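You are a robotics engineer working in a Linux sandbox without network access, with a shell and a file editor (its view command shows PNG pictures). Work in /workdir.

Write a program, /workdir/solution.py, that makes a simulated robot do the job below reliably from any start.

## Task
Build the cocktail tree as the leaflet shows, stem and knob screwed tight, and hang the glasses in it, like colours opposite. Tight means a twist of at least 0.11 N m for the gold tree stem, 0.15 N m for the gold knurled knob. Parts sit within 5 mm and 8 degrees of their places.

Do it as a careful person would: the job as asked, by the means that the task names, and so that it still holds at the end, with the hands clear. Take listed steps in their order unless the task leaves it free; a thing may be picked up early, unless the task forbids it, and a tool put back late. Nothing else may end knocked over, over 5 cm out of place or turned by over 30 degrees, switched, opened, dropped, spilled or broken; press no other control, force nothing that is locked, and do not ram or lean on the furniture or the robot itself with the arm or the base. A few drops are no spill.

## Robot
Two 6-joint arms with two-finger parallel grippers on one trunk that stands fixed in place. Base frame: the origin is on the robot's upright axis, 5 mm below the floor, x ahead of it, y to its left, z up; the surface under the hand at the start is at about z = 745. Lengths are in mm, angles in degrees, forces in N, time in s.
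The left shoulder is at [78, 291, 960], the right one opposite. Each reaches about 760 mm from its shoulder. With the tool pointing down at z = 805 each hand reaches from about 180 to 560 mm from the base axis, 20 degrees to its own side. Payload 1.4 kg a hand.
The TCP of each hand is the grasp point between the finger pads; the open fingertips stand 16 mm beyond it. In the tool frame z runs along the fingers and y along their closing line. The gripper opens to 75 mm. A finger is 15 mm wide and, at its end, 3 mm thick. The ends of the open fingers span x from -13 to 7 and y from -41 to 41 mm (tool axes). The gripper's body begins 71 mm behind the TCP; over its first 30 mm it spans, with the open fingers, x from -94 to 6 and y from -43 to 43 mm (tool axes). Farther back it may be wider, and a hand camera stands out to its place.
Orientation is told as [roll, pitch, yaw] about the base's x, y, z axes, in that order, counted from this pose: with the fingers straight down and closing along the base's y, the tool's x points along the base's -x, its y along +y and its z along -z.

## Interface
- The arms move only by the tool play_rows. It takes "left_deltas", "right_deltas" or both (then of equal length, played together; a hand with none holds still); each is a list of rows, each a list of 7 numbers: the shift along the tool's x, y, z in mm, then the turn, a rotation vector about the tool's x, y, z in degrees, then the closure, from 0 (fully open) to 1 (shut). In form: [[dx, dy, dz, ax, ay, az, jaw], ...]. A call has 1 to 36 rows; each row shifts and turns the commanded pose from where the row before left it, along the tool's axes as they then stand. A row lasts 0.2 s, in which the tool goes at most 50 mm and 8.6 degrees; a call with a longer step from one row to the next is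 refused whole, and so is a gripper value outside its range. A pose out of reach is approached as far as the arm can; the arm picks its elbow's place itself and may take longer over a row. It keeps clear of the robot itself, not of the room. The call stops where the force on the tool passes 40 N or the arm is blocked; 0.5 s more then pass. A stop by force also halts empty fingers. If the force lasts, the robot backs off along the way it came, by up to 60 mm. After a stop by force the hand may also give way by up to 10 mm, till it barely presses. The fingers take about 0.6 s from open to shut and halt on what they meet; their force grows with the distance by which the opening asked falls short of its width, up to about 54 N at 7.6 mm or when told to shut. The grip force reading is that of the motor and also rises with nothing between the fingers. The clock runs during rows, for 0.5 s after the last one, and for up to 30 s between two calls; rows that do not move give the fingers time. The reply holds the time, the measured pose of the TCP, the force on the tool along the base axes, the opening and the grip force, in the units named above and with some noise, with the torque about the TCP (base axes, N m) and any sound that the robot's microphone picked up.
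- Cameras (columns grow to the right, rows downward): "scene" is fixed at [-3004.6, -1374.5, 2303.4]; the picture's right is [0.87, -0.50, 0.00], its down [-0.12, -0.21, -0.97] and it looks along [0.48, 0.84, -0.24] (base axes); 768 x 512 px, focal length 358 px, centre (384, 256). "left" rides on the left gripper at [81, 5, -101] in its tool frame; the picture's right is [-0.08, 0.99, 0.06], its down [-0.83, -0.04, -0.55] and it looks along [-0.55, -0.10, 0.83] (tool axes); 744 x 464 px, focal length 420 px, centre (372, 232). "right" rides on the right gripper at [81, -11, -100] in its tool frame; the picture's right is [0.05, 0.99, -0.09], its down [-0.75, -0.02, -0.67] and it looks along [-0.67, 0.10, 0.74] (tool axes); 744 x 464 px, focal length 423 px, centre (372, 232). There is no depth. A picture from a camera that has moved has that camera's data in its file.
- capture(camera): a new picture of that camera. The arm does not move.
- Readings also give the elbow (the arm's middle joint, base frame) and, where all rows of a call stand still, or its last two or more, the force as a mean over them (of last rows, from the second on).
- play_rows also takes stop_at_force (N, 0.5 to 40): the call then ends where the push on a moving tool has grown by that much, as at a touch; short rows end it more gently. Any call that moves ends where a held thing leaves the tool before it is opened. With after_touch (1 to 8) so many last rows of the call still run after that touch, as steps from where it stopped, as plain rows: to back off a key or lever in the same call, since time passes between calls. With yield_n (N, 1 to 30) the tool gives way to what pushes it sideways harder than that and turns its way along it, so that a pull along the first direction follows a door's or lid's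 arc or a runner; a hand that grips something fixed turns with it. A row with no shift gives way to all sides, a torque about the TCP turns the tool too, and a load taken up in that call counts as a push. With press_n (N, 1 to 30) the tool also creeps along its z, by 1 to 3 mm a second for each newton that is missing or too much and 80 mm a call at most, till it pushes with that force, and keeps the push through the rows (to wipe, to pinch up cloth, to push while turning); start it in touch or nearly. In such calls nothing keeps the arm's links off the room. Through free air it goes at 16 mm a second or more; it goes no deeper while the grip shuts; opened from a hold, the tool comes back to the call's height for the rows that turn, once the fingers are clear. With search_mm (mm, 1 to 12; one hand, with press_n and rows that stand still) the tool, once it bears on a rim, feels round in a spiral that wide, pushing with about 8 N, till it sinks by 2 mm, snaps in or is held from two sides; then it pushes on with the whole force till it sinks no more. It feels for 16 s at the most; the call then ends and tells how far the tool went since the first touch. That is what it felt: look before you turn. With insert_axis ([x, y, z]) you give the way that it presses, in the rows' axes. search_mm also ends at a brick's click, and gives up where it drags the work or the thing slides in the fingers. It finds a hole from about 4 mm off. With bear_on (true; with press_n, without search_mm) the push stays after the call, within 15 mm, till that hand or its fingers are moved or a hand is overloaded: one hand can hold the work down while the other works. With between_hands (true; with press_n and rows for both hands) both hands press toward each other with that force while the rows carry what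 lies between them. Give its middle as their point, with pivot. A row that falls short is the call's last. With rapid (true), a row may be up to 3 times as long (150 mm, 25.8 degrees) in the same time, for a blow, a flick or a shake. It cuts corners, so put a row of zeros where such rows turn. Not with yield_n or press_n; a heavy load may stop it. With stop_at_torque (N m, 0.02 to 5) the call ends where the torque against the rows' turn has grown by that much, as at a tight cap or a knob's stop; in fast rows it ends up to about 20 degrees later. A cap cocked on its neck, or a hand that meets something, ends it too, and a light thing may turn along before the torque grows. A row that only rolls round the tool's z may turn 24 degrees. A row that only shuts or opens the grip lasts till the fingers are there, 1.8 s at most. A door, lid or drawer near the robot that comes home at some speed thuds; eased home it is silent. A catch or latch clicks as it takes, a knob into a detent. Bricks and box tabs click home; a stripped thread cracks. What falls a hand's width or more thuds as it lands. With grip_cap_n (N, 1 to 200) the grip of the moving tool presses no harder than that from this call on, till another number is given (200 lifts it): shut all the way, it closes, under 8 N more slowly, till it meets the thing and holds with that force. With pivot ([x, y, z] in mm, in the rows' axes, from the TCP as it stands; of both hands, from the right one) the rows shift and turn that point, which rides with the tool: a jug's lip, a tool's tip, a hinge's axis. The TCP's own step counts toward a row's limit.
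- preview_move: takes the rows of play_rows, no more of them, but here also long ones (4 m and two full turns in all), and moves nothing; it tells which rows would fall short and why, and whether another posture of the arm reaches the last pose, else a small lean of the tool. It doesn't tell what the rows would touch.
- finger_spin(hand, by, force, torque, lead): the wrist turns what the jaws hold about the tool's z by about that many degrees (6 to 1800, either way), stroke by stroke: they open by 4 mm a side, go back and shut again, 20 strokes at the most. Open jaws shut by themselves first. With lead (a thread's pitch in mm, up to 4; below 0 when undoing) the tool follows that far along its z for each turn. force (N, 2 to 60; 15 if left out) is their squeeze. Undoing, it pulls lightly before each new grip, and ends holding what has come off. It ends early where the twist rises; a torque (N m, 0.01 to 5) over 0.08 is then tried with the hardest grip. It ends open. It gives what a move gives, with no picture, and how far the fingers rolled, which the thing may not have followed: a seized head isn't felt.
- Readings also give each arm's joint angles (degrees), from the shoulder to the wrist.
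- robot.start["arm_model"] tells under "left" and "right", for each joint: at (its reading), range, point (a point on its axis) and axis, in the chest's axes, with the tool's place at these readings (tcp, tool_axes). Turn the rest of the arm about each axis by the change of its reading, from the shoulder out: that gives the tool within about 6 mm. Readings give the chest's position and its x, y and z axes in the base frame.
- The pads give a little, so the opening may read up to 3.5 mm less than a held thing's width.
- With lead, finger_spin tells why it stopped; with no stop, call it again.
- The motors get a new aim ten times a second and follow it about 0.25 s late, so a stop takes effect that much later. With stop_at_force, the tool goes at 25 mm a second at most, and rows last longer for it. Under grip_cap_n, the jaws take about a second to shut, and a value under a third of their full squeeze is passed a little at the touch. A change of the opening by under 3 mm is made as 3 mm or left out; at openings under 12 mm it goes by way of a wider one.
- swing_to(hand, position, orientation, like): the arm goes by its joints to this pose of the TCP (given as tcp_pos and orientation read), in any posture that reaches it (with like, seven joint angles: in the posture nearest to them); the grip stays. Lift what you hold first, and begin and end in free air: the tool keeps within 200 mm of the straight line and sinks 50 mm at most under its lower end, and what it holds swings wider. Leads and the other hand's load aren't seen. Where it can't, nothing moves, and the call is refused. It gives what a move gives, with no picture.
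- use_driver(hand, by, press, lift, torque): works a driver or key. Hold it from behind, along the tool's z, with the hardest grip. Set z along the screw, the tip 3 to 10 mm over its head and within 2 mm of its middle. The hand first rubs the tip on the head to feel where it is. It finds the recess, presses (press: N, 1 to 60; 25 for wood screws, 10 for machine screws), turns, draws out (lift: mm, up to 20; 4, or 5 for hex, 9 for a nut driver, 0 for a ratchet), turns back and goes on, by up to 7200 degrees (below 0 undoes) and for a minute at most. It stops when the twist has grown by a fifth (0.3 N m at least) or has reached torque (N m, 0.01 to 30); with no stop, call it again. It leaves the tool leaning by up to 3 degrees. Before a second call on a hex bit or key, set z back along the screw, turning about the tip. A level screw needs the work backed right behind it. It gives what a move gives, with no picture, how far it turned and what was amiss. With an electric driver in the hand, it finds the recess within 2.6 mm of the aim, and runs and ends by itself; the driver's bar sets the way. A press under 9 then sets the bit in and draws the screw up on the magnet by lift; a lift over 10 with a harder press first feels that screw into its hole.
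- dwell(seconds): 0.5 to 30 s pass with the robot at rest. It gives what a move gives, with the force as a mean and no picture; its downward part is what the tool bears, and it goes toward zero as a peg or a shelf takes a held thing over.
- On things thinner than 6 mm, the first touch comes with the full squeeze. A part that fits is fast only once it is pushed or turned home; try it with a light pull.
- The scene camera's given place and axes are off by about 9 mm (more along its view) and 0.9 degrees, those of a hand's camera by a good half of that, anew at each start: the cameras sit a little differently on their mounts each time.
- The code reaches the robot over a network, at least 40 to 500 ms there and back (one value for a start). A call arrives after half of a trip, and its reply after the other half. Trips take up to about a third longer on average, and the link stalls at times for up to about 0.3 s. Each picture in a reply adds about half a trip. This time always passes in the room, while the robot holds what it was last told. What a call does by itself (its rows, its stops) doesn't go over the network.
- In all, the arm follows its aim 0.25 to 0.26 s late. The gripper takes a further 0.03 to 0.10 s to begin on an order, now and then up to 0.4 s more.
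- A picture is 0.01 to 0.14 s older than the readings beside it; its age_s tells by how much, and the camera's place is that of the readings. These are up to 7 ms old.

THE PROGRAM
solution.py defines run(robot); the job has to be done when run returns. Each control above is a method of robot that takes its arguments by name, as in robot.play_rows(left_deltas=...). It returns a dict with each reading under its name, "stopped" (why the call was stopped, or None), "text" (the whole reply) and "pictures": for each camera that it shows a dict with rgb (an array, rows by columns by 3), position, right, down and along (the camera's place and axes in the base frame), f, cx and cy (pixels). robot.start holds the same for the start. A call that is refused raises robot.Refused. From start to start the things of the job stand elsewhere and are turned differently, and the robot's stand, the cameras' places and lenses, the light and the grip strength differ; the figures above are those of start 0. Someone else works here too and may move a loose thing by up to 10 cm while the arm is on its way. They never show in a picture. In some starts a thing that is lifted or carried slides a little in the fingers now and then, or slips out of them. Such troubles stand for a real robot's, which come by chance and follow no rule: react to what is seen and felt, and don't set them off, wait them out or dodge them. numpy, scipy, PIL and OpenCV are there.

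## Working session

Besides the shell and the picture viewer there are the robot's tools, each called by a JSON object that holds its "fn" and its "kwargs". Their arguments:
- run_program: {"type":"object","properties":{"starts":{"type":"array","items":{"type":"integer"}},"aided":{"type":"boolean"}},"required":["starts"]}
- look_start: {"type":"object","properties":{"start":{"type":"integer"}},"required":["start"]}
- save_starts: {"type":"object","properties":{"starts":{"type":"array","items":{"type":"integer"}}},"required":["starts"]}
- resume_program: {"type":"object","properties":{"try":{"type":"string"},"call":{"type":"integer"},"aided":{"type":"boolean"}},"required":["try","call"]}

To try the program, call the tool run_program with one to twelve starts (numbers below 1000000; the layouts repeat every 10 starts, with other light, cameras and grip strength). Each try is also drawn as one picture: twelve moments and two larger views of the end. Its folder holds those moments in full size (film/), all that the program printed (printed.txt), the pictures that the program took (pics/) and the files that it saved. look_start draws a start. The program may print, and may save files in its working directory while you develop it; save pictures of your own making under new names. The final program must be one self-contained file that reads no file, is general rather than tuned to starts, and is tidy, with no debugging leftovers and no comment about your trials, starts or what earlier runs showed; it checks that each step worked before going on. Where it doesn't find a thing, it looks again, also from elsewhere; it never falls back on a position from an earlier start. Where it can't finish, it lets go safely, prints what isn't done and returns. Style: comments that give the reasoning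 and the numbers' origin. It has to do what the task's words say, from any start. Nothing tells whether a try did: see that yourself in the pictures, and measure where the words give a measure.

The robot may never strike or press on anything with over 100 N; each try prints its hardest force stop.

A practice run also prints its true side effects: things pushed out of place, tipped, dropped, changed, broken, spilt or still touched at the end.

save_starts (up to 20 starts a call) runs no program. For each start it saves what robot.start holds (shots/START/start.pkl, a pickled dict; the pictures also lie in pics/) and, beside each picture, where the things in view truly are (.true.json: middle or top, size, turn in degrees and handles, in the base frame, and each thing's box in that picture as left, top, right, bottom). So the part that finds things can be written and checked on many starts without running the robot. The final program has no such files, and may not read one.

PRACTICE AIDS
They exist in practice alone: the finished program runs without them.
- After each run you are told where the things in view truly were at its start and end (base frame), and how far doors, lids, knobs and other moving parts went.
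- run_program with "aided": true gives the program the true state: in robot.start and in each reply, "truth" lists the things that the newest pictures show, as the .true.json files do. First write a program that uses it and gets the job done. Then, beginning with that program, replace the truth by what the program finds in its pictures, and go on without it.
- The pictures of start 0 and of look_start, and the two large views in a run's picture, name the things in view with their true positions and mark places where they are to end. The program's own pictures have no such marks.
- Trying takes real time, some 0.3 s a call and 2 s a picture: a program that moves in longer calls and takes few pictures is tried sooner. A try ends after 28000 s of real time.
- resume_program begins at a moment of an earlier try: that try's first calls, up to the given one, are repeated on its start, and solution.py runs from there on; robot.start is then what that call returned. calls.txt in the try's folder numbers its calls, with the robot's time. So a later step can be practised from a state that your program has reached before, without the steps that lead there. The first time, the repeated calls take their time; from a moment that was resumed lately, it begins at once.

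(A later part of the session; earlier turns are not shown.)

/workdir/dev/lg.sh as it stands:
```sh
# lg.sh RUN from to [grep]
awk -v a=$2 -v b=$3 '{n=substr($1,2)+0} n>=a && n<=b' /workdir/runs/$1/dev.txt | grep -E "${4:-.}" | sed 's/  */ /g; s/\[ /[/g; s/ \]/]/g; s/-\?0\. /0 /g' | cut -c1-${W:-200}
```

```bash
cd /workdir/dev; ls ../runs | tail -8; W=210 bash lg.sh 045_start115 125 162
```

```text
041_start107
041_start109
041_start112
041_start113
045_start115
045_start117
045_start125
045_start126
[125 314] l 1 [-3.8 1.5 -1.2 0.1 0.1 0.4] 1.0 -> [419. 631.7 766.4] [-5. -50.5 3.7] F [4.1 4.9 -3.9] t -0.06 w 21.5 29.6 
[126 316] l 4 [7.6 3.2 5.2 -0.4 -0.2 0.1] 1.0 -> [419.4 636.9 764.4] [-3.7 -51.2 3.] F [0.7 -0.7 0.1] t -0.02 w 21.5 29.1 
[127 317] l 1 [0 0 0 0 0 0.] 0.52 -> [420.8 638.6 765.7] [-2.8 -51.7 2.2] F [1.1 0.2 0.7] t -0.02 w 35.5 0.0 
[128 318] l 4 [-0.2 -1.7 -37.7 0 -0.1 -0.] 0.52 -> [391.2 637.7 784.3] [-3.3 -51.4 2.9] F [2.8 4.5 -3.] t 0.01 w 35.5 0.0 
[129 318] PIC 28 l 0.8s 4 
[129 318] CHECKPOINT 
[129 318] >> set_aside hub[767.4 -198.4 754.8]
[129 318] >> fetch hub[767.4 -198.4 754.8] 
[129 318] >> make_way hub[767.4 -198.4 754.8]
[129 318] >> look_anew hub[767.4 -198.4 754.8]
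[130 323] l 13 [-122.7 -261.8 -293.1 -11.7 11.1 -9.7] 0.52 -> [302.4 363.8 1106.2] [-0.4 -39.8 14.8] F [0.3 0.9 -1.2] t 0.0 w 35.5 0.0 
[131 324] l {'position': [302.4, 363.8, 1106.2], 'orientation': [-0.4000000000000006, -39.79999999999998, 14.800000000000004], 'like': [-15.137997896009548, -24.998475289187162, 0.0, 100.39127719909432, 64.8095
[132 327] r 13 [-109.9 193.1 420.5 -16.6 -1.9 -20.7] 0.0 -> [663.8 -206.8 868.] [-1.8 -42.4 12.1] F [-2.5 0.2 1.4] t 0.0 w 75.0 0.0 
[133 327] PIC 29 r 0.2s 4 
[133 327] >> push left branch[779.5 216.1 747.2]
[134 361] r 13 [117.3 -178. -424.6 16.2 2.2 20.8] 0.0 -> [303.2 -366. 1110.7] [-0.4 -40.2 -14.7] F [0.7 0.2 0.3] t -0.01 w 75.0 0.0 
[135 362] r {'position': [303.2, -366.0, 1110.7], 'orientation': [-0.3999999999999982, -40.2, -14.700000000000001], 'like': [-14.986992148431689, -24.655753533016966, 0.0, 99.27392595609629, 65.18065159936194, 
[136 366] l 17 [28.1 -123.7 502.1 16.6 -10.4 -79.8] 0.4 -> [797.7 209.3 826.4] [-61.5 -4.5 94.2] F [-13.6 1.4 2.] t -0.08 w 44.5 0.0 
[137 366] PIC 30 l 0.6s 1 
[138 370] l 3 [2.1 12.2 6.7 0.1 0 -0.2] 0.98 -> [797.6 208.3 806.6] [-61.3 -4.5 94.2] F [-13.1 1.6 2.4] t -0.11 w 2.0 0.1 
[139 372] l 4 [3.6 24.7 13.4 0.1 0 -0.1] 0.98 -> [798.3 205.6 781.3] [-61.4 -4.5 94.1] F [-4.2 0.8 2.2] t -0.02 w 2.0 0.1 
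[140 373] l 1 [-1. 3. 1. -0.1 -0.1 -0.2] 0.98 -> [798.3 205.9 780.5] [-61.5 -4.1 94.3] F [-1.4 -0.6 2.] t -0.03 w 2.0 0.1 
[141 374] l 1 [-0.8 2.3 0.6 -0.1 -0.1 0.3] 0.98 -> [798. 206.9 779.7] [-61.4 -4.1 94.3] F [1.1 -0.4 0.4] t -0.01 w 2.0 0.1 
[142 375] l 4 [1.3 13.7 7. 0 -0.1 0.3] 0.98 -> [802.6 204.8 774.5] [-63.6 -4. 94.5] F [7. -1.2 -1.8] t -0.03 w 1.8 0.0 
[143 376] l 3 [-1.5 11.4 0.9 -2.2 0.1 0.5] 0.98 -> [801.1 205.6 772.8] [-62.4 -4.2 94.3] F [-6.9 0.9 3.9] t -0.06 w 1.8 0.1 
[144 378] l 3 [0.2 -24.9 -8.4 2.3 0 -0.7] 0.98 -> [796.8 208.2 772.7] [-61.4 -4.2 94.5] F [12. -0.7 -4.3] t -0.04 w 1.9 0.1 
[144 378] ## TROUBLE the left hand was held up by something ['draw_nearer:2233', 'push:2052', 'move:1396']
[145 380] r {'seconds': 2} -> [303.6 -366. 1110.5] [-0.5 -40.1 -14.7] F [0 0.2 0.4] t -0.02 w 75.0 0.0 
[145 380] CHECKPOINT 
[145 380] >> set_aside hub[767.4 -198.6 754.8]
[145 380] >> fetch hub[767.4 -198.6 754.8] 
[145 380] >> make_way hub[767.4 -198.6 754.8]
[145 380] >> look_anew hub[767.4 -198.6 754.8]
[146 385] l 18 [-59.7 79.1 -530.5 -16.8 9.9 80.] 0.98 -> [304.2 363.7 1108.9] [0.1 -40.6 15.2] F [1.2 -1. 0.8] t 0.06 w 2.0 0.0 
[147 386] l {'position': [304.2, 363.7, 1108.9], 'orientation': [0.10000000000000173, -40.59999999999999, 15.199999999999996], 'like': [-14.319967795286443, -25.131091826651623, 0.0, 100.19694295512676, 64.3386
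[148 389] r 10 [-127.6 161.2 261.7 -14.9 8. -22.2] 0.0 -> [559.7 -225.1 976.2] [-1.4 -31.8 12.3] F [2.1 0.9 1.6] t -0.07 w 75.0 0.1 
[149 389] PIC 31 r 0.2s 5 
[149 389] >> push left branch[779.6 216. 747.2]
[150 421] r 10 [140.9 -146.7 -262.5 14.6 -7.8 22.5] 0.0 -> [304.8 -366.2 1109.5] [-0.3 -40.3 -14.8] F [1.1 -0.6 2.] t 0.02 w 75.0 0.0 
[151 422] r {'position': [304.8, -366.2, 1109.5], 'orientation': [-0.2999999999999988, -40.29999999999999, -14.800000000000002], 'like': [-14.968475507040594, -24.570214668451772, 0.0, 99.5971807039015, 64.6724
[152 426] l 17 [-237. -122.4 560 9.4 -32.9 105.1] 0.4 -> [796.9 216.4 821.3] [61.5 -8.8 -109.1] F [-14.2 1.3 3.1] t -0.01 w 44.8 0.0 
[153 426] PIC 32 l 0.2s 1 bran[-1.1 -11.8 0 0 0 -1.] s0.94/0.52
[154 431] l 3 [-3.6 -12.1 8. -2.6 -0.9 1.1] 0.98 -> [798.7 210.1 810.6] [64.7 -8. -110.7] F [1.2 1. 0.7] t -0.09 w 2.5 0.0 
[155 433] l 5 [2.6 -31.8 14.5 0.4 -0.3 0.1] 0.98 -> [795.2 207.3 771.1] [64.1 -8.2 -111.2] F [-11.4 1. 3.6] t 0.04 w 2.5 0.1 
[156 434] l 1 [0.9 4.9 -0.7 -0.3 0.2 0.1] 0.98 -> [797.4 207.9 775.] [64.4 -8. -111.1] F [-12.9 1.7 3.6] t 0.05 w 2.5 0.1 
[157 435] l 4 [2. -12. 5.4 0 0 -0.] 0.98 -> [800.9 206.7 771.3] [65.6 -7.6 -111.3] F [-8.7 1.1 3.5] t 0.02 w 2.4 0.1 
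[158 436] l 3 [1.4 -10.4 0.6 1.2 0 -0.5] 0.98 -> [801.4 206.7 771.2] [65.9 -7.5 -111.3] F [-3.6 0.9 3.] t -0.02 w 2.4 0.0 
[159 438] l 3 [-3.5 22.3 -6.2 -1.2 0 0.5] 0.98 -> [798.7 208.3 772.4] [64.8 -7.7 -111.2] F [12.4 -2.3 -4.4] t 0.08 w 2.4 0.1 
[159 438] ## TROUBLE the left hand was held up by something ['draw_nearer:2233', 'push:2052', 'move:1396']
[160 440] r {'seconds': 2} -> [304.7 -365.9 1109.] [-0.3 -40.2 -14.8] F [-0.2 -0.2 -0.1] t 0.02 w 75.0 0.0 
[160 440] CHECKPOINT 
[160 440] >> set_aside hub[767.3 -198.6 754.9]
[160 440] >> fetch hub[767.3 -198.6 754.9] 
[160 440] >> make_way hub[767.3 -198.6 754.9]
[160 440] >> look_anew hub[767.3 -198.6 754.9]
[161 445] l 18 [224.3 131.5 -591. -7.8 35.7 -105.9] 0.98 -> [302.7 364.8 1108.4] [0 -40.1 14.9] F [0.3 -0.7 -0.1] t -0.03 w 2.5 0.1 
[162 446] l {'position': [302.7, 364.8, 1108.4], 'orientation': [0.0, -40.099999999999994, 14.899999999999999], 'like': [-15.008922206852116, -24.94517660881075, 0.0, 99.95904699370098, 64.88618062641962, 89.92
```

```bash
cd /workdir; cat src/g_motion.py
```

```text
# ======================================================================================================
# Moving without touching anything
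# ======================================================================================================

TRAVEL_MARGIN = 18.0  # the soft joints cut corners and trail by about a centimetre
HELD_UP = 17.0  # in free air, friction changes the tool's lag behind its aim by about half as much at most
LEVER = np.array([7, 7, 6, 4, 3, 1.5])  # about the mm that the hand moves for a degree of each joint


class Trouble(Exception):
    """A step did not go as planned. The caller looks again and plans anew."""


class NoWay(Trouble):
    def __init__(self, thing):
        super().__init__(f"there is no way to handle the {thing.kind.name}")
        self.thing = thing


@functools.lru_cache(maxsize=64)
def hand_spheres(opening):
    """Rows of (x, y, z, radius) in the tool frame that cover the fingers, the gripper's body and the camera."""
    zs, backs, thicks = np.array(FINGER[::-1]).T
    rows = []
    for z in (15, 10, 5, -1, -8, -16, -24, -32, -40, -48):
        back, thick = np.interp(z, zs, backs), np.interp(z, zs, thicks)
        for t in np.linspace(0, 1, 2 + int((FINGER_FRONT - back) / 11)):
            r = (thick + t * (min(thick, 3) - thick)) / 2
            x = FINGER_FRONT - r + t * (back - FINGER_FRONT + 2 * r)
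            rows += [(x, side * (opening / 2 + r), z, r + 0.04 * (15 - z)) for side in (-1, 1)]
    half = max(43.0, opening / 2 + 20)
    rows += [(*p, 8) for p in box(np.linspace(-94, 2, 6), np.linspace(5 - half, half - 5, 5), [-62])]
    rows += [(*p, 26) for p in box((-76, -12), (-20, 20), [-92])]
    rows += [(-44, 0, -130, 38), (30, 0, -118, 14), (60, 0, -118, 14), (90, -8, -110, 20), (90, 8, -110, 20)]
    return np.array(rows)


def carried(stack, points):
    """The points as each pose of a stack places them."""
    return points @ stack[:, :3, :3].transpose(0, 2, 1) + stack[:, None, :3, 3]


def link_spheres(posture):
    """Centres and radii of spheres that cover the forearm and the wrist."""
    centres = [posture.elbow + t * (posture.wrist - posture.elbow) for t in (0, 0.25, 0.5, 0.75, 1)]
    centres += [posture.knuckle, posture.knuckle - 65 * posture.under]
    return np.stack(centres, axis=1), np.array([55, 50, 45, 45, 45, 40, 40.0])


def reach_cost(joints):
    """0 well inside the joints' ranges, rising toward their ends and a straight elbow; inf beyond them."""
    low = JOINT_LOW + [0, 0, FOREARM_BEND + 6, 0, 0, 0]
    margin = np.nan_to_num(np.minimum(joints - low, JOINT_HIGH - joints), nan=-1.0)
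    return np.where(margin.min(-1) < 2, np.inf, (np.clip(1 - margin / [15, 15, 35, 10, 25, 20], 0, 1) ** 2).sum(-1))


class Obstacles:
    """What one arm has to keep clear of, as things stand now."""

    def __init__(self, world, arm, leave_out=(), other_arm=True, slack=0.0):
        self.arm, self.height, self.fence, self.unlucky = arm, world.height - slack, world.fence, world.unlucky
        self.bodies = [(t.kind.shape, t.T, -slack) for t in world.things if t not in leave_out and t is not arm.held]
        self.bodies += [(PLATE, pose(p=-Z * lower), 18) for lower in (0, 70)]  # a hand under it would be trapped
        if other_arm:
            self.bodies += [(*body, 30) for a in world.arms if a is not arm for body in a.bodies()]

    def gaps(self, centres, radii):
        """For each row of sphere centres, the gap (up to 30) to each obstacle."""
        radii = np.broadcast_to(radii, centres.shape[:2])
        gaps = np.full((len(centres), len(self.bodies) + 2), 30.0)
        gaps[:, -1] = (centres[..., 2] - self.height - radii).min(1)
        if len(self.fence):  # the leaflet leans back from somewhere behind the parts
            beyond = (centres[..., :2] @ self.fence[:, :2].T + self.fence[:, 2]).max(-1)
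            gaps[:, -2] = ((centres[..., 2] - self.height) / 2 - beyond - radii).min(1)
        low, high = centres.min((0, 1)), centres.max((0, 1))
        for k, (shape, T, pad) in enumerate(self.bodies):
            middle, bound = apply(T, shape.middle), shape.radius + pad + 30
            if norm(middle - np.clip(middle, low, high)) < bound + 50:
                near = ((centres - middle) ** 2).sum(-1) < (bound + radii) ** 2
                if near.any():
                    gap = np.full(near.shape, 30.0)
                    gap[near] = shape.distance(apply(inv(T), centres[near])) - radii[near] - pad
                    gaps[:, k] = gap.min(1)
        return np.minimum(gaps, 30)

    def of_spheres(self, centres, radii):
        return self.gaps(centres, radii).min(1)

    def stigma(self, tools):
        """A cost for tool poses near those that have failed before, so that something else is tried."""
        return sum(4 * (norm((tools - tool)[:, :3] * [60, 60, 60, 1], axis=(1, 2)) < 30) for tool in self.unlucky)

    def of_hand(self, tools, spheres):
        return self.of_spheres(carried(tools, spheres[:, :3]), spheres[:, 3])

    def of_links(self, posture):
        return self.of_spheres(*link_spheres(posture))

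    def of_postures(self, joints, opening=None):
        return self.posture_gaps(joints, opening).min(1)

    def posture_gaps(self, joints, opening=None):
        """For each set of joint readings, the gap of the whole arm and its load to each obstacle."""
        arm = self.arm
        posture = Posture(arm, joints + arm.joint_errors(joints))
        spheres = hand_spheres(round(max(arm.opening, 75 * (1 - arm.jaw)) if opening is None else opening))
        if arm.held:
            skin = apply(arm.held.local, arm.held.kind.skin)
            spheres = np.vstack([spheres, np.c_[skin, np.full(len(skin), 2.0)]])
        centres = carried(arm.base_error() @ posture.tool, spheres[:, :3])
        own_base = norm(centres[:, ::-6, :2] - arm.base[:2], axis=-1).min(1) - 100
        return np.c_[np.minimum(self.gaps(centres, spheres[:, 3]), self.gaps(*link_spheres(posture))), own_base]

    def route(self, start, goal):
        """Via points in joint space from start to goal: the shortest free path through a small road map."""
        raised = [q + [0, -min(lift, q[1] + 55), bend, 0, 0, 0] for q in (start, goal)
                  for lift, bend in ((8, 0), (18, 0), (30, 10), (45, 15), (15, 15), (35, 35))]
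        drawn = np.random.default_rng(0).uniform([-40, -45, 50, 20, 60, -40], [40, 25, 120, 85, 120, 40], (40, 6))
        drawn[:, [0, 5]] += np.linspace(start, goal, 40)[:, [0, 5]]
        nodes = np.vstack([start, goal, raised, drawn])
        shifts = np.vstack([unit(box((-1, 0, 1), (-1, 0, 1), (0.1, 1.3))) * far for far in (35, 100)])
        ends = Posture(self.arm, nodes[:2]).tool
        escapes = [*(poses(np.eye(3), shifts)[:, None] @ ends), *(backed_off(ends, far) for far in (25, 50, 90))]
        escapes = self.arm.joints(np.vstack(escapes))
        more = np.vstack([nodes, escapes[np.isfinite(reach_cost(escapes))]])
        for road_map, share in ((nodes, 1), (more, 1), (more, 0.5), (more, 0.2)):
            vias = self.shortest(road_map, share)
            if vias is not None:
                return vias
        raise Trouble(f"the {self.arm.name} arm finds no free way")

    def shortest(self, nodes, share):
        """The shortest path from the first node to the second; a link is checked only when it is about to be used.
        Toward what is close at either end, only a share of the usual margin is kept."""
        gaps = self.posture_gaps(nodes)
        margin = TRAVEL_MARGIN * np.where(gaps[:2].min(0) < TRAVEL_MARGIN, share, (1 + share) / 2)
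        keep = np.isfinite(reach_cost(nodes)) & (gaps > margin).all(1) | (np.arange(len(nodes)) < 2)
        nodes, gaps = nodes[keep], gaps[keep]
        length = norm((nodes[:, None] - nodes) * LEVER, axis=-1)
        cost, free = length + 40, set()
        while True:
            total, before = dijkstra(cost, indices=1, return_predecessors=True)
            if np.isinf(total[0]):
                return None
            path = [0]
            while path[-1] != 1:
                path.append(before[path[-1]])
            for i, j in zip(path, path[1:]):
                if (i, j) not in free:
                    t = np.linspace(0, 1, 3 + int(length[i, j] / 18))[:, None]
                    # An end may lie close to something; the way then has to draw away from that thing.
                    gain = margin / 150 * length[i, j]
                    needed = np.minimum(np.minimum(gaps[i] + gain * t, gaps[j] + gain * (1 - t)) - 2, margin)
                    if (self.posture_gaps(nodes[i] + t * (nodes[j] - nodes[i])) < needed).any():
                        cost[i, j] = cost[j, i] = np.inf
                        break
                    free.add((i, j))
            else:
                return nodes[path]


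def paced(tools, speed):
    """Picks rows from a fine sequence of tool poses: `speed` mm and 8 degrees a row at most, eased at both ends."""
    shift = norm(np.diff(tools[:, :3, 3], axis=0), axis=1)
    turn = norm(np.diff(tools[:, :3, :3], axis=0), axis=(1, 2)) / 2 ** 0.5 / DEG
    progress = np.r_[0, np.cumsum(np.maximum(shift / speed, turn / 7.6))]
    steps = np.r_[0.5, np.ones(max(0, int(np.ceil(progress[-1] - 1.3)))), 0.55, 0.25]
    marks = np.cumsum(steps) * progress[-1] / steps.sum()
    return [*tools[np.searchsorted(progress, marks[:-1])], tools[-1]]


class Rig:
    """The robot's controls, in terms of true poses."""

    def __init__(self, robot):
        self.robot = robot
        self.arms = [Arm(name, robot.start) for name in ("left", "right")]
        self.world = World(self.arms)
        for arm in self.arms:
            self.world.see(arm, robot.start["pictures"][arm.name])

    def other(self, arm):
        return self.arms[arm is self.arms[0]]

    def call(self, control, **arguments):
        try:
            reply = getattr(self.robot, control)(**arguments)
        except self.robot.Refused as refusal:
            raise Trouble(f"{control} was refused: {refusal}") from None
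        for arm in self.arms:
            arm.note(reply)
        return reply

    def look(self, arm):
        return self.world.see(arm, self.robot.capture(camera=arm.name)["pictures"][arm.name])

    def play(self, arm, aims, **options):
        """Sends the commanded pose through the aims, one a row. Returns the last reply."""
        for first in range(0, len(aims), 36):
            chunk = aims[first:first + 36]
            steps = [inv(a) @ b for a, b in zip([arm.aim, *chunk], chunk)]
            rows = [[*map(float, step[:3, 3]), *map(float, rotvec(step)), float(arm.jaw)] for step in steps]
            reply = self.call("play_rows", **{arm.name + "_deltas": rows}, **options)
            # A stop makes the reading the commanded pose. After a row that fell short it is only a guess at it.
            short = f"{arm.name} hand out of reach" in reply["text"]
            arm.aim = arm.read if reply["stopped"] or short else chunk[-1]
            arm.adrift = (arm.adrift or short) and not reply["stopped"]
            if reply["stopped"] or short:
                break
        return reply

    def freely(self, arm, aims):
        stopped = self.play(arm, aims)["stopped"]
        if stopped:
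            raise Trouble(f"the {arm.name} arm was stopped on its way: {stopped}")

    def travel(self, arm, joints):
        """Goes to the joint readings through free air."""
        for _ in range(3):
            vias = Obstacles(self.world, arm).route(arm.joints(arm.read), joints)
            vias[0] = np.nan_to_num(arm.joints(arm.aim) - vias[0]) + vias[0]
            fine = [np.linspace(a, b, 2 + int(norm((b - a) * LEVER) * 2)) for a, b in zip(vias, vias[1:])]
            self.freely(arm, [aim for leg in fine for aim in paced(Posture(arm, leg).tool, 32 if arm.held else 45)])
            if not arm.adrift:
                break
            self.anchor(arm)

    def anchor(self, arm):
        """Over many rows the commanded pose drifts from their sum. A swing to the present pose makes it known again."""
        here = arm.read
        turn = Rotation.from_matrix(here[:3, :3] @ DOWN).as_euler("xyz", degrees=True)
        self.call("swing_to", hand=arm.name, position=here[:3, 3].tolist(), orientation=turn.tolist(),
                  like=np.insert(arm.joints(here), 2, 0).tolist())
        arm.aim, arm.adrift = here, False

    def line(self, arm, T, speed):
        """Rows that take the tool straight to the true pose T, allowing for its present lag behind the aim."""
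        joints = arm.joints_for(T)
        if np.isnan(joints).any():
            raise Trouble(f"a pose is out of the {arm.name} arm's reach")
        step = step_between(arm.read, Posture(arm, joints).tool)
        count = int(max(norm(step[:3]) / speed, norm(step[3:]) / 6)) + 1
        return [nudged(arm.aim, step * (k + 1) / count) for k in range(count)]

    def move(self, arm, T, speed=15, within=np.inf):
        """Goes straight to T, and repeats what is left of the way until friction leaves less than `within`."""
        begin, lag = arm.aim, arm.lag
        for _ in range(4):
            self.freely(arm, self.line(arm, T, speed))
            if norm(step_between(arm.T, T) * [1, 1, 1, 0.7, 0.7, 0.7]) < within:
                break
            if norm(arm.lag - lag) > HELD_UP:
                self.glide(arm, begin)
                raise Trouble(f"the {arm.name} hand was held up by something")

    def glide(self, arm, aim):
        step = step_between(arm.aim, aim)
        count = int(max(norm(step[:3]) / 10, norm(step[3:]) / 4)) + 1
        self.freely(arm, [nudged(arm.aim, step * (k + 1) / count) for k in range(count)])

    def relax(self, arm):
        """Takes the aim back to where the tool is, so that the hand does not spring away when it lets go."""
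        self.glide(arm, arm.read)

    def open(self, arm, opening):
        arm.jaw = 1 - min(opening, 75) / 75
        return self.play(arm, [arm.aim])

    def shut(self, arm, force):
        arm.jaw = 1.0
        return self.play(arm, [arm.aim] * 2, grip_cap_n=force)
```

```bash
cd /workdir; cat src/i_handling.py
```

```text
# ======================================================================================================
# Looking, picking and putting down
# ======================================================================================================

PARKED = np.array([-15, -25, 100, 65, 90, 0.0])  # the hand high over its own side


class Handler(Rig):
    def __init__(self, robot):
        super().__init__(robot)
        self.attempted, self.lost_at = None, None

    def park(self, arm, away_from=(0, 0, 0)):
        """Takes the hand out of the way, and farther outward if the other one has to work close by."""
        joints = PARKED - [45 * (norm(Posture(arm, PARKED).tool[:3, 3] - away_from) < 230), 0, 0, 0, 0, 0]
        off = arm.joints(arm.read) - joints
        if not (off[0] < 5 and norm(off[1:]) < 8):
            self.travel(arm, joints)
            self.anchor(arm)

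    def go(self, arm, T):
        """Travels to the true pose T, with the other arm out of the way."""
        self.park(self.other(arm), T[:3, 3])
        self.travel(arm, arm.joints_for(T))

    def viewpoint(self, arm, marks, distances, elevations, subjects, shunned):
        """The best (cost, joints) from which the arm's camera sees the marks, away from the shunned eye points."""
        # The clear part of the picture lies between its top edge, 29 degrees from its middle, and the fingertips.
        slant = (angle_between(arm.camera.local[:3, 2], Z) - 29 + 36) / 2
        sight, tools, costs = rot(-slant * Y) @ Z, [], []
        for azimuth, (i, distance), (k, elevation) in itertools.product(
                range(-170, 180, 10), enumerate(distances), enumerate(elevations)):
            R = rot(azimuth * Z) @ rot((elevation + slant - 90) * Y) @ DOWN
            tools.append(pose(R, marks.mean(0) - R @ (distance * sight + arm.camera.local[:3, 3])))
            costs.append(0.7 * (i + k))
        joints, eyes = arm.joints_for(np.array(tools)), carried(np.array(tools), arm.camera.local[None, :3, 3])[:, 0]
        costs += 2 * reach_cost(joints) + np.nan_to_num(norm((joints - arm.joints(arm.read)) * LEVER, axis=1)) / 900
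        costs += np.nan_to_num(np.clip(joints[:, 0] - 65, 0, None)) / 12  # across the trunk, the arms hem each other in
        for eye in shunned:
            costs += 4 * np.clip(1 - norm(eyes - eye, axis=1) / 150, 0, 1)
        obstacles, best = Obstacles(self.world, arm, other_arm=self.other(arm).held is not None), (np.inf, None)
        screens = [(shape, inv(T)) for shape, T, _ in obstacles.bodies if all(norm(T - t.T) > 0 for t in subjects)]
        order = np.argsort(costs)[:np.isfinite(costs).sum()]
        for batch in np.array_split(order, len(order) // 30 + 1):
            batch = batch[costs[batch] < best[0]]
            for index in batch[obstacles.of_postures(joints[batch], 75) > TRAVEL_MARGIN + 2] if len(batch) else ():
                hidden = [shape.entry(apply(T, eyes[index]), apply(T, marks)) < 1 for shape, T in screens]
                cost = costs[index] + 8 * np.any(hidden, axis=0).mean()
                best = min(best, (cost, joints[index]), key=lambda entry: entry[0])
        return best

    def inspect(self, marks, distances=(260, 330, 420), elevations=(62, 50, 74, 38, 28), subjects=(), shunned=()):
        """Takes a picture of some points with the empty hand that is best placed for it; returns that arm."""
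        choices = [(*self.viewpoint(arm, np.atleast_2d(marks), distances, elevations, subjects, shunned), arm)
                   for arm in self.arms if not arm.held]
        cost, joints, arm = min(choices, key=lambda entry: entry[0])
        if np.isinf(cost):
            return None
        if not self.other(arm).held:
            self.park(self.other(arm), Posture(arm, joints).tool[:3, 3])
        arm.jaw = 0.0  # what matters then shows between the fingers
        self.travel(arm, joints)
        self.look(arm)
        return arm

    def look_anew(self, thing, **view):
        self.inspect(apply(thing.T, thing.kind.skin), subjects=[thing], shunned=thing.tried_from[-4:], **view)

    def survey(self, kinds, near):
        """Looks over the table, from ever new places, until all things of the kinds are found."""
        world = self.world
        places = [(x, side * y) for x, y in ((360, 260), (330, 40), (380, 520), (560, 330), (560, 80), (220, 130),
                                             (560, 600), (720, 180), (720, 450), (230, 420), (330, 720))
                  for side in (1, -1)]
        if near is not None:
            places = [near[:2], near[:2] - [70, 0]] + sorted(places, key=lambda place: norm(place - near[:2]))
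        checked = []
        for place in places:
            for _ in range(4):
                unsure = [t for t in world.things if t.kind in world.lacking() and t.parent is world.table
                          and (not t.confirmed or t.misses) and checked.count(t) < 3]
                if unsure and world.pictures > 5:
                    checked.append(min(unsure, key=lambda t: norm(t.middle[:2])))
                    self.look_anew(checked[-1])
            if not set(kinds) & set(world.lacking()) and world.pictures > 5:
                break
            self.inspect(np.array([*place, world.height]), distances=(360, 300, 440))

    def hover(self, arm, T, up=0.0, back=0.0):
        """T raised or backed off as asked. Where the arm has no room for that, it leans outward or goes less far."""
        outward = np.cross(unit((T[:3, 3] - arm.base) * [1, 1, 0]), Z)
        options = np.array([nudged(backed_off(T, share * back), np.r_[share * up * Z, lean * outward])
                            for share, lean in itertools.product((1, 0.8, 0.6, 0.4), (0, 3, 6, 10))])
        joints = arm.joints_for(options)
        fine = np.isfinite(reach_cost(joints))
        if not fine.any():
            raise Trouble(f"the {arm.name} arm has no room to approach")
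        gaps = Obstacles(self.world, arm, other_arm=False).of_postures(joints[fine])
        return options[fine][np.argmax(gaps > min(0, gaps.max() - 3))]

    def approach(self, arm, thing, onward):
        """Sets the open fingers round a thing in the best of the ways with a finite onward cost; returns that way."""
        for _ in range(3):
            thing.local = squared_up(thing.kind, thing.local)
            obstacles = Obstacles(self.world, arm, [thing], other_arm=False)
            grasps, costs = taking(obstacles, thing.kind, thing.T, np.isfinite(onward).any(1))
            costs = costs + onward
            way, symmetry = np.unravel_index(costs.argmin(), costs.shape)
            if np.isinf(costs[way, symmetry]):
                raise Trouble(f"the {thing.kind.name} cannot be taken as planned")
            planned = self.attempted = thing.T @ grasps.tools[way, symmetry]
            arm.jaw = 1 - max(opening_for(grasps.width[way]), 45) / 75
            self.go(arm, self.hover(arm, planned, back=BACK_OFF + 12))
            self.look(arm)  # someone may have moved it meanwhile
            if thing.seen_in != self.world.pictures:
                self.freely(arm, self.line(arm, self.hover(arm, arm.T, up=25, back=40), 25))
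                self.look(arm)
            if thing.seen_in != self.world.pictures:
                thing.misses, self.lost_at = max(1, thing.misses), thing.middle
                raise Trouble(f"the {thing.kind.name} is not where it was")
            tool = thing.T @ grasps.tools[way, symmetry]
            if norm(step_between(planned, tool)) < 9:
                arm.jaw = 1 - opening_for(grasps.width[way]) / 75
                self.move(arm, self.hover(arm, tool, back=22), within=2.5)
                self.move(arm, tool, 8, within=1.3)
                return way
        raise Trouble(f"the {thing.kind.name} does not stay put")

    def pick(self, arm, thing, onward):
        grasps = GRASPS[thing.kind]
        thing.way = self.approach(arm, thing, onward)
        width, local = grasps.width[thing.way], inv(arm.T) @ thing.T
        self.shut(arm, grasps.force)
        if not width - 5 < arm.opening < width + 5:  # the pads give by up to 3.5 mm
            self.withdraw(arm, width)
            raise Trouble(f"the fingers did not close properly on the {thing.kind.name}")
        # The closing fingers centre the thing and turn it square to them; the rest of its pose stays as it was.
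        meant = min((inv(tool) for tool in grasps.tools[thing.way]), key=lambda T: norm(step_between(T, local)))
        off = local @ inv(meant)
        local = pose(rot(rotvec(off) * Y), off[:3, 3] * [1, 0, 1]) @ meant
        arm.held = thing
        self.world.attach(thing, arm, local, about_pads(local, (1.5, 0.6, 1.5), (1.5, 4, 1.5)))
        self.move(arm, self.hover(arm, arm.T, up=LIFT), 8)
        self.check_hold(arm)

    def lost_load(self, arm):
        """Whether the fingers have shut on nothing where a thing was; it then has to be found again."""
        thing = arm.held
        if thing is None or arm.opening > GRASPS[thing.kind].width[thing.way] / 2 - 2:
            return False
        arm.held, self.lost_at = None, arm.T[:3, 3]
        self.world.forget(thing)
        return True

    def check_hold(self, arm, watcher=None):
        """Makes sure that the hand still has its load, and sees how it sits."""
        thing = arm.held
        if self.lost_load(arm):
            raise Trouble(f"the {thing.kind.name} slipped out of the fingers")
        self.world.loosen(thing, about_pads(thing.local, (0.5, 0.15, 0.5), (0.3, 1.2, 0.3)))
        self.look(arm)
        if watcher:
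            self.look(watcher)

    def tool_for(self, arm, T):
        """The best tool pose that has the load at T, or None."""
        grasps = GRASPS[arm.held.kind].with_actual(arm.held, others=False)
        costs = grasp_costs(Obstacles(self.world, arm, other_arm=False, slack=2), grasps, T)[0]
        return T @ grasps.tools[0, costs.argmin()] if np.isfinite(costs.min()) else None

    @staticmethod
    def aligned(arm, tool, T):
        """The tool pose near the given one that has the load, as it now sits in the hand, at T."""
        load = tool @ arm.held.local
        if arm.held.kind.shape.is_round:
            T = pose(swing(load[:3, 2], T[:3, 2]) @ load[:3, :3], T[:3, 3])
        else:
            T = min(T @ GRASPS[arm.held.kind].symmetries, key=lambda option: norm(step_between(option, load)[3:]))
        return T @ inv(arm.held.local)

    def withdraw(self, arm, width):
        self.open(arm, opening_for(max(width, arm.opening)))
        self.move(arm, self.hover(arm, arm.T, back=BACK_OFF), 12)

    def put_down(self, arm, stop, tool):
        world, thing = self.world, arm.held
        release, rest = (inv(world.table.T) @ T for T in (stop.release, stop.rest))
        self.go(arm, self.hover(arm, tool, up=LIFT))
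        self.check_hold(arm)
        if room_around(world, apply(stop.rest, thing.kind.skin), [thing]).min() < 6:
            raise Trouble(f"the place for the {thing.kind.name} is no longer free")
        tool = self.aligned(arm, tool, world.table.T @ release)
        self.move(arm, shifted(tool, 6 * Z), 10, within=2)
        self.move(arm, shifted(tool, -4 * Z), 3)  # the soft joints take up what is too much
        if norm(step_between(release, rest)[3:]) > 45:
            self.ease_over(arm, step_between(release, rest)[3:])
        arm.held = None
        world.attach(thing, world.table, rest, spread((6, 6, 1), (2, 2, 8)))
        self.withdraw(arm, arm.opening)
        self.look(arm)

    def ease_over(self, arm, turn):
        """Follows a load that stands on end as it tips by `turn`. Held lightly, it swivels between the pads."""
        points = apply(arm.held.T, arm.held.kind.shape.points)
        edge, pads = points[points[:, 2].argmin()], arm.T @ pose(p=11 * Z)
        upright = rotvec(swing(pads[:3, 2], -Z))  # the hand rises as its fingertips sink
        self.shut(arm, 8)
        for share in np.linspace(0, 1, 6)[1:]:
            at = edge + rot(share * turn) @ (pads[:3, 3] - edge) - 3 * Z
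            self.move(arm, pose(rot(0.7 * share * upright) @ pads[:3, :3], at) @ pose(p=-11 * Z), 6)

    def fetch(self, thing, goals, arms, role):
        """Gets a thing into a hand that can bring it to one of the goals. Returns the arm, goal and tool pose."""
        for _ in range(6):
            stops = goals()
            leg = plan_leg(self.world, thing, stops, arms, role)
            if leg is None:
                raise NoWay(thing)
            if not leg.arm.held:
                self.pick(leg.arm, thing, leg.onward)
            tool = self.attempted = self.tool_for(leg.arm, leg.stop.release)
            if tool is not None:
                if leg.stop in stops:
                    return leg.arm, leg.stop, tool
                self.put_down(leg.arm, leg.stop, tool)
        raise Trouble(f"the {thing.kind.name} would not come right in the hand")

    def lay_down(self, arm):
        """Puts the load on a free place within easy reach as it hangs in the fingers, and lets it settle as it will."""
        world, thing = self.world, arm.held
        grid = box(range(220, 640, 30), range(-720, 721, 30), [world.height])
        room = np.minimum(room_around(world, grid, [thing]), thing.kind.shape.radius + 30)
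        cost = norm(grid - thing.middle, axis=1) + 2 * abs(norm((grid - arm.base)[:, :2], axis=1) - 420) - 10 * room
        for spot, yaw in itertools.product(grid[np.argsort(cost)[:80]], (0, 45, -45, 90, -90)):
            R = rot(yaw * Z) @ thing.T[:3, :3]
            stop = Stop(pose(R, spot - [*(R @ thing.kind.shape.middle)[:2], (thing.kind.shape.points @ R[2]).min()]))
            tool = self.attempted = self.tool_for(arm, stop.release)
            if tool is not None:
                return self.put_down(arm, stop, tool)
        raise Trouble(f"there is no place to put the {thing.kind.name} down")

    def push(self, arm, thing):
        """Pushes a thing nearer with the fingertips or the branch that they hold."""
        for above in (False, True):  # the push is planned once more when the hand is above the thing
            if arm.held:
                self.check_hold(arm)
            elif above:
                self.look(arm)
            push = plan_push(self.world, arm, thing, arm.held.local if arm.held else None)
            if thing.misses or not push:
                raise Trouble(f"the {thing.kind.name} cannot be pushed as planned")
            tall = apply(thing.T, thing.kind.skin)[:, 2].max() - self.world.height
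            arm.jaw, self.attempted = 1.0 if arm.held else 0.98 if above else 0.4, push.tool
            self.go(arm, self.hover(arm, push.tool, up=tall + (8 if above else 22)))
        self.move(arm, shifted(push.tool, (tall + 4 if thing.kind in GLASSES else 14) * Z), 8, within=2)
        self.move(arm, push.tool, 4, within=3)
        self.freely(arm, [shifted(arm.aim, push.way * k / 19 - 2 * Z) for k in range(20)])  # bearing on with 1 or 2 N
        self.relax(arm)
        before = self.world.remoteness(thing)
        self.world.shove(thing, (arm.T[:3, 3] - push.tool[:3, 3]) * [0.8, 0.8, 0], 15)
        self.move(arm, shifted(arm.T, 3 * Z - 14 * unit(push.way)), 5)  # out from under a glass's bowl
        self.move(arm, self.hover(arm, arm.T, up=70), 10)
        self.look(arm)
        if thing.misses:
            self.look_anew(thing)
        if self.world.remoteness(thing) > before - 4:
            self.world.unlucky.append(push.tool)
```

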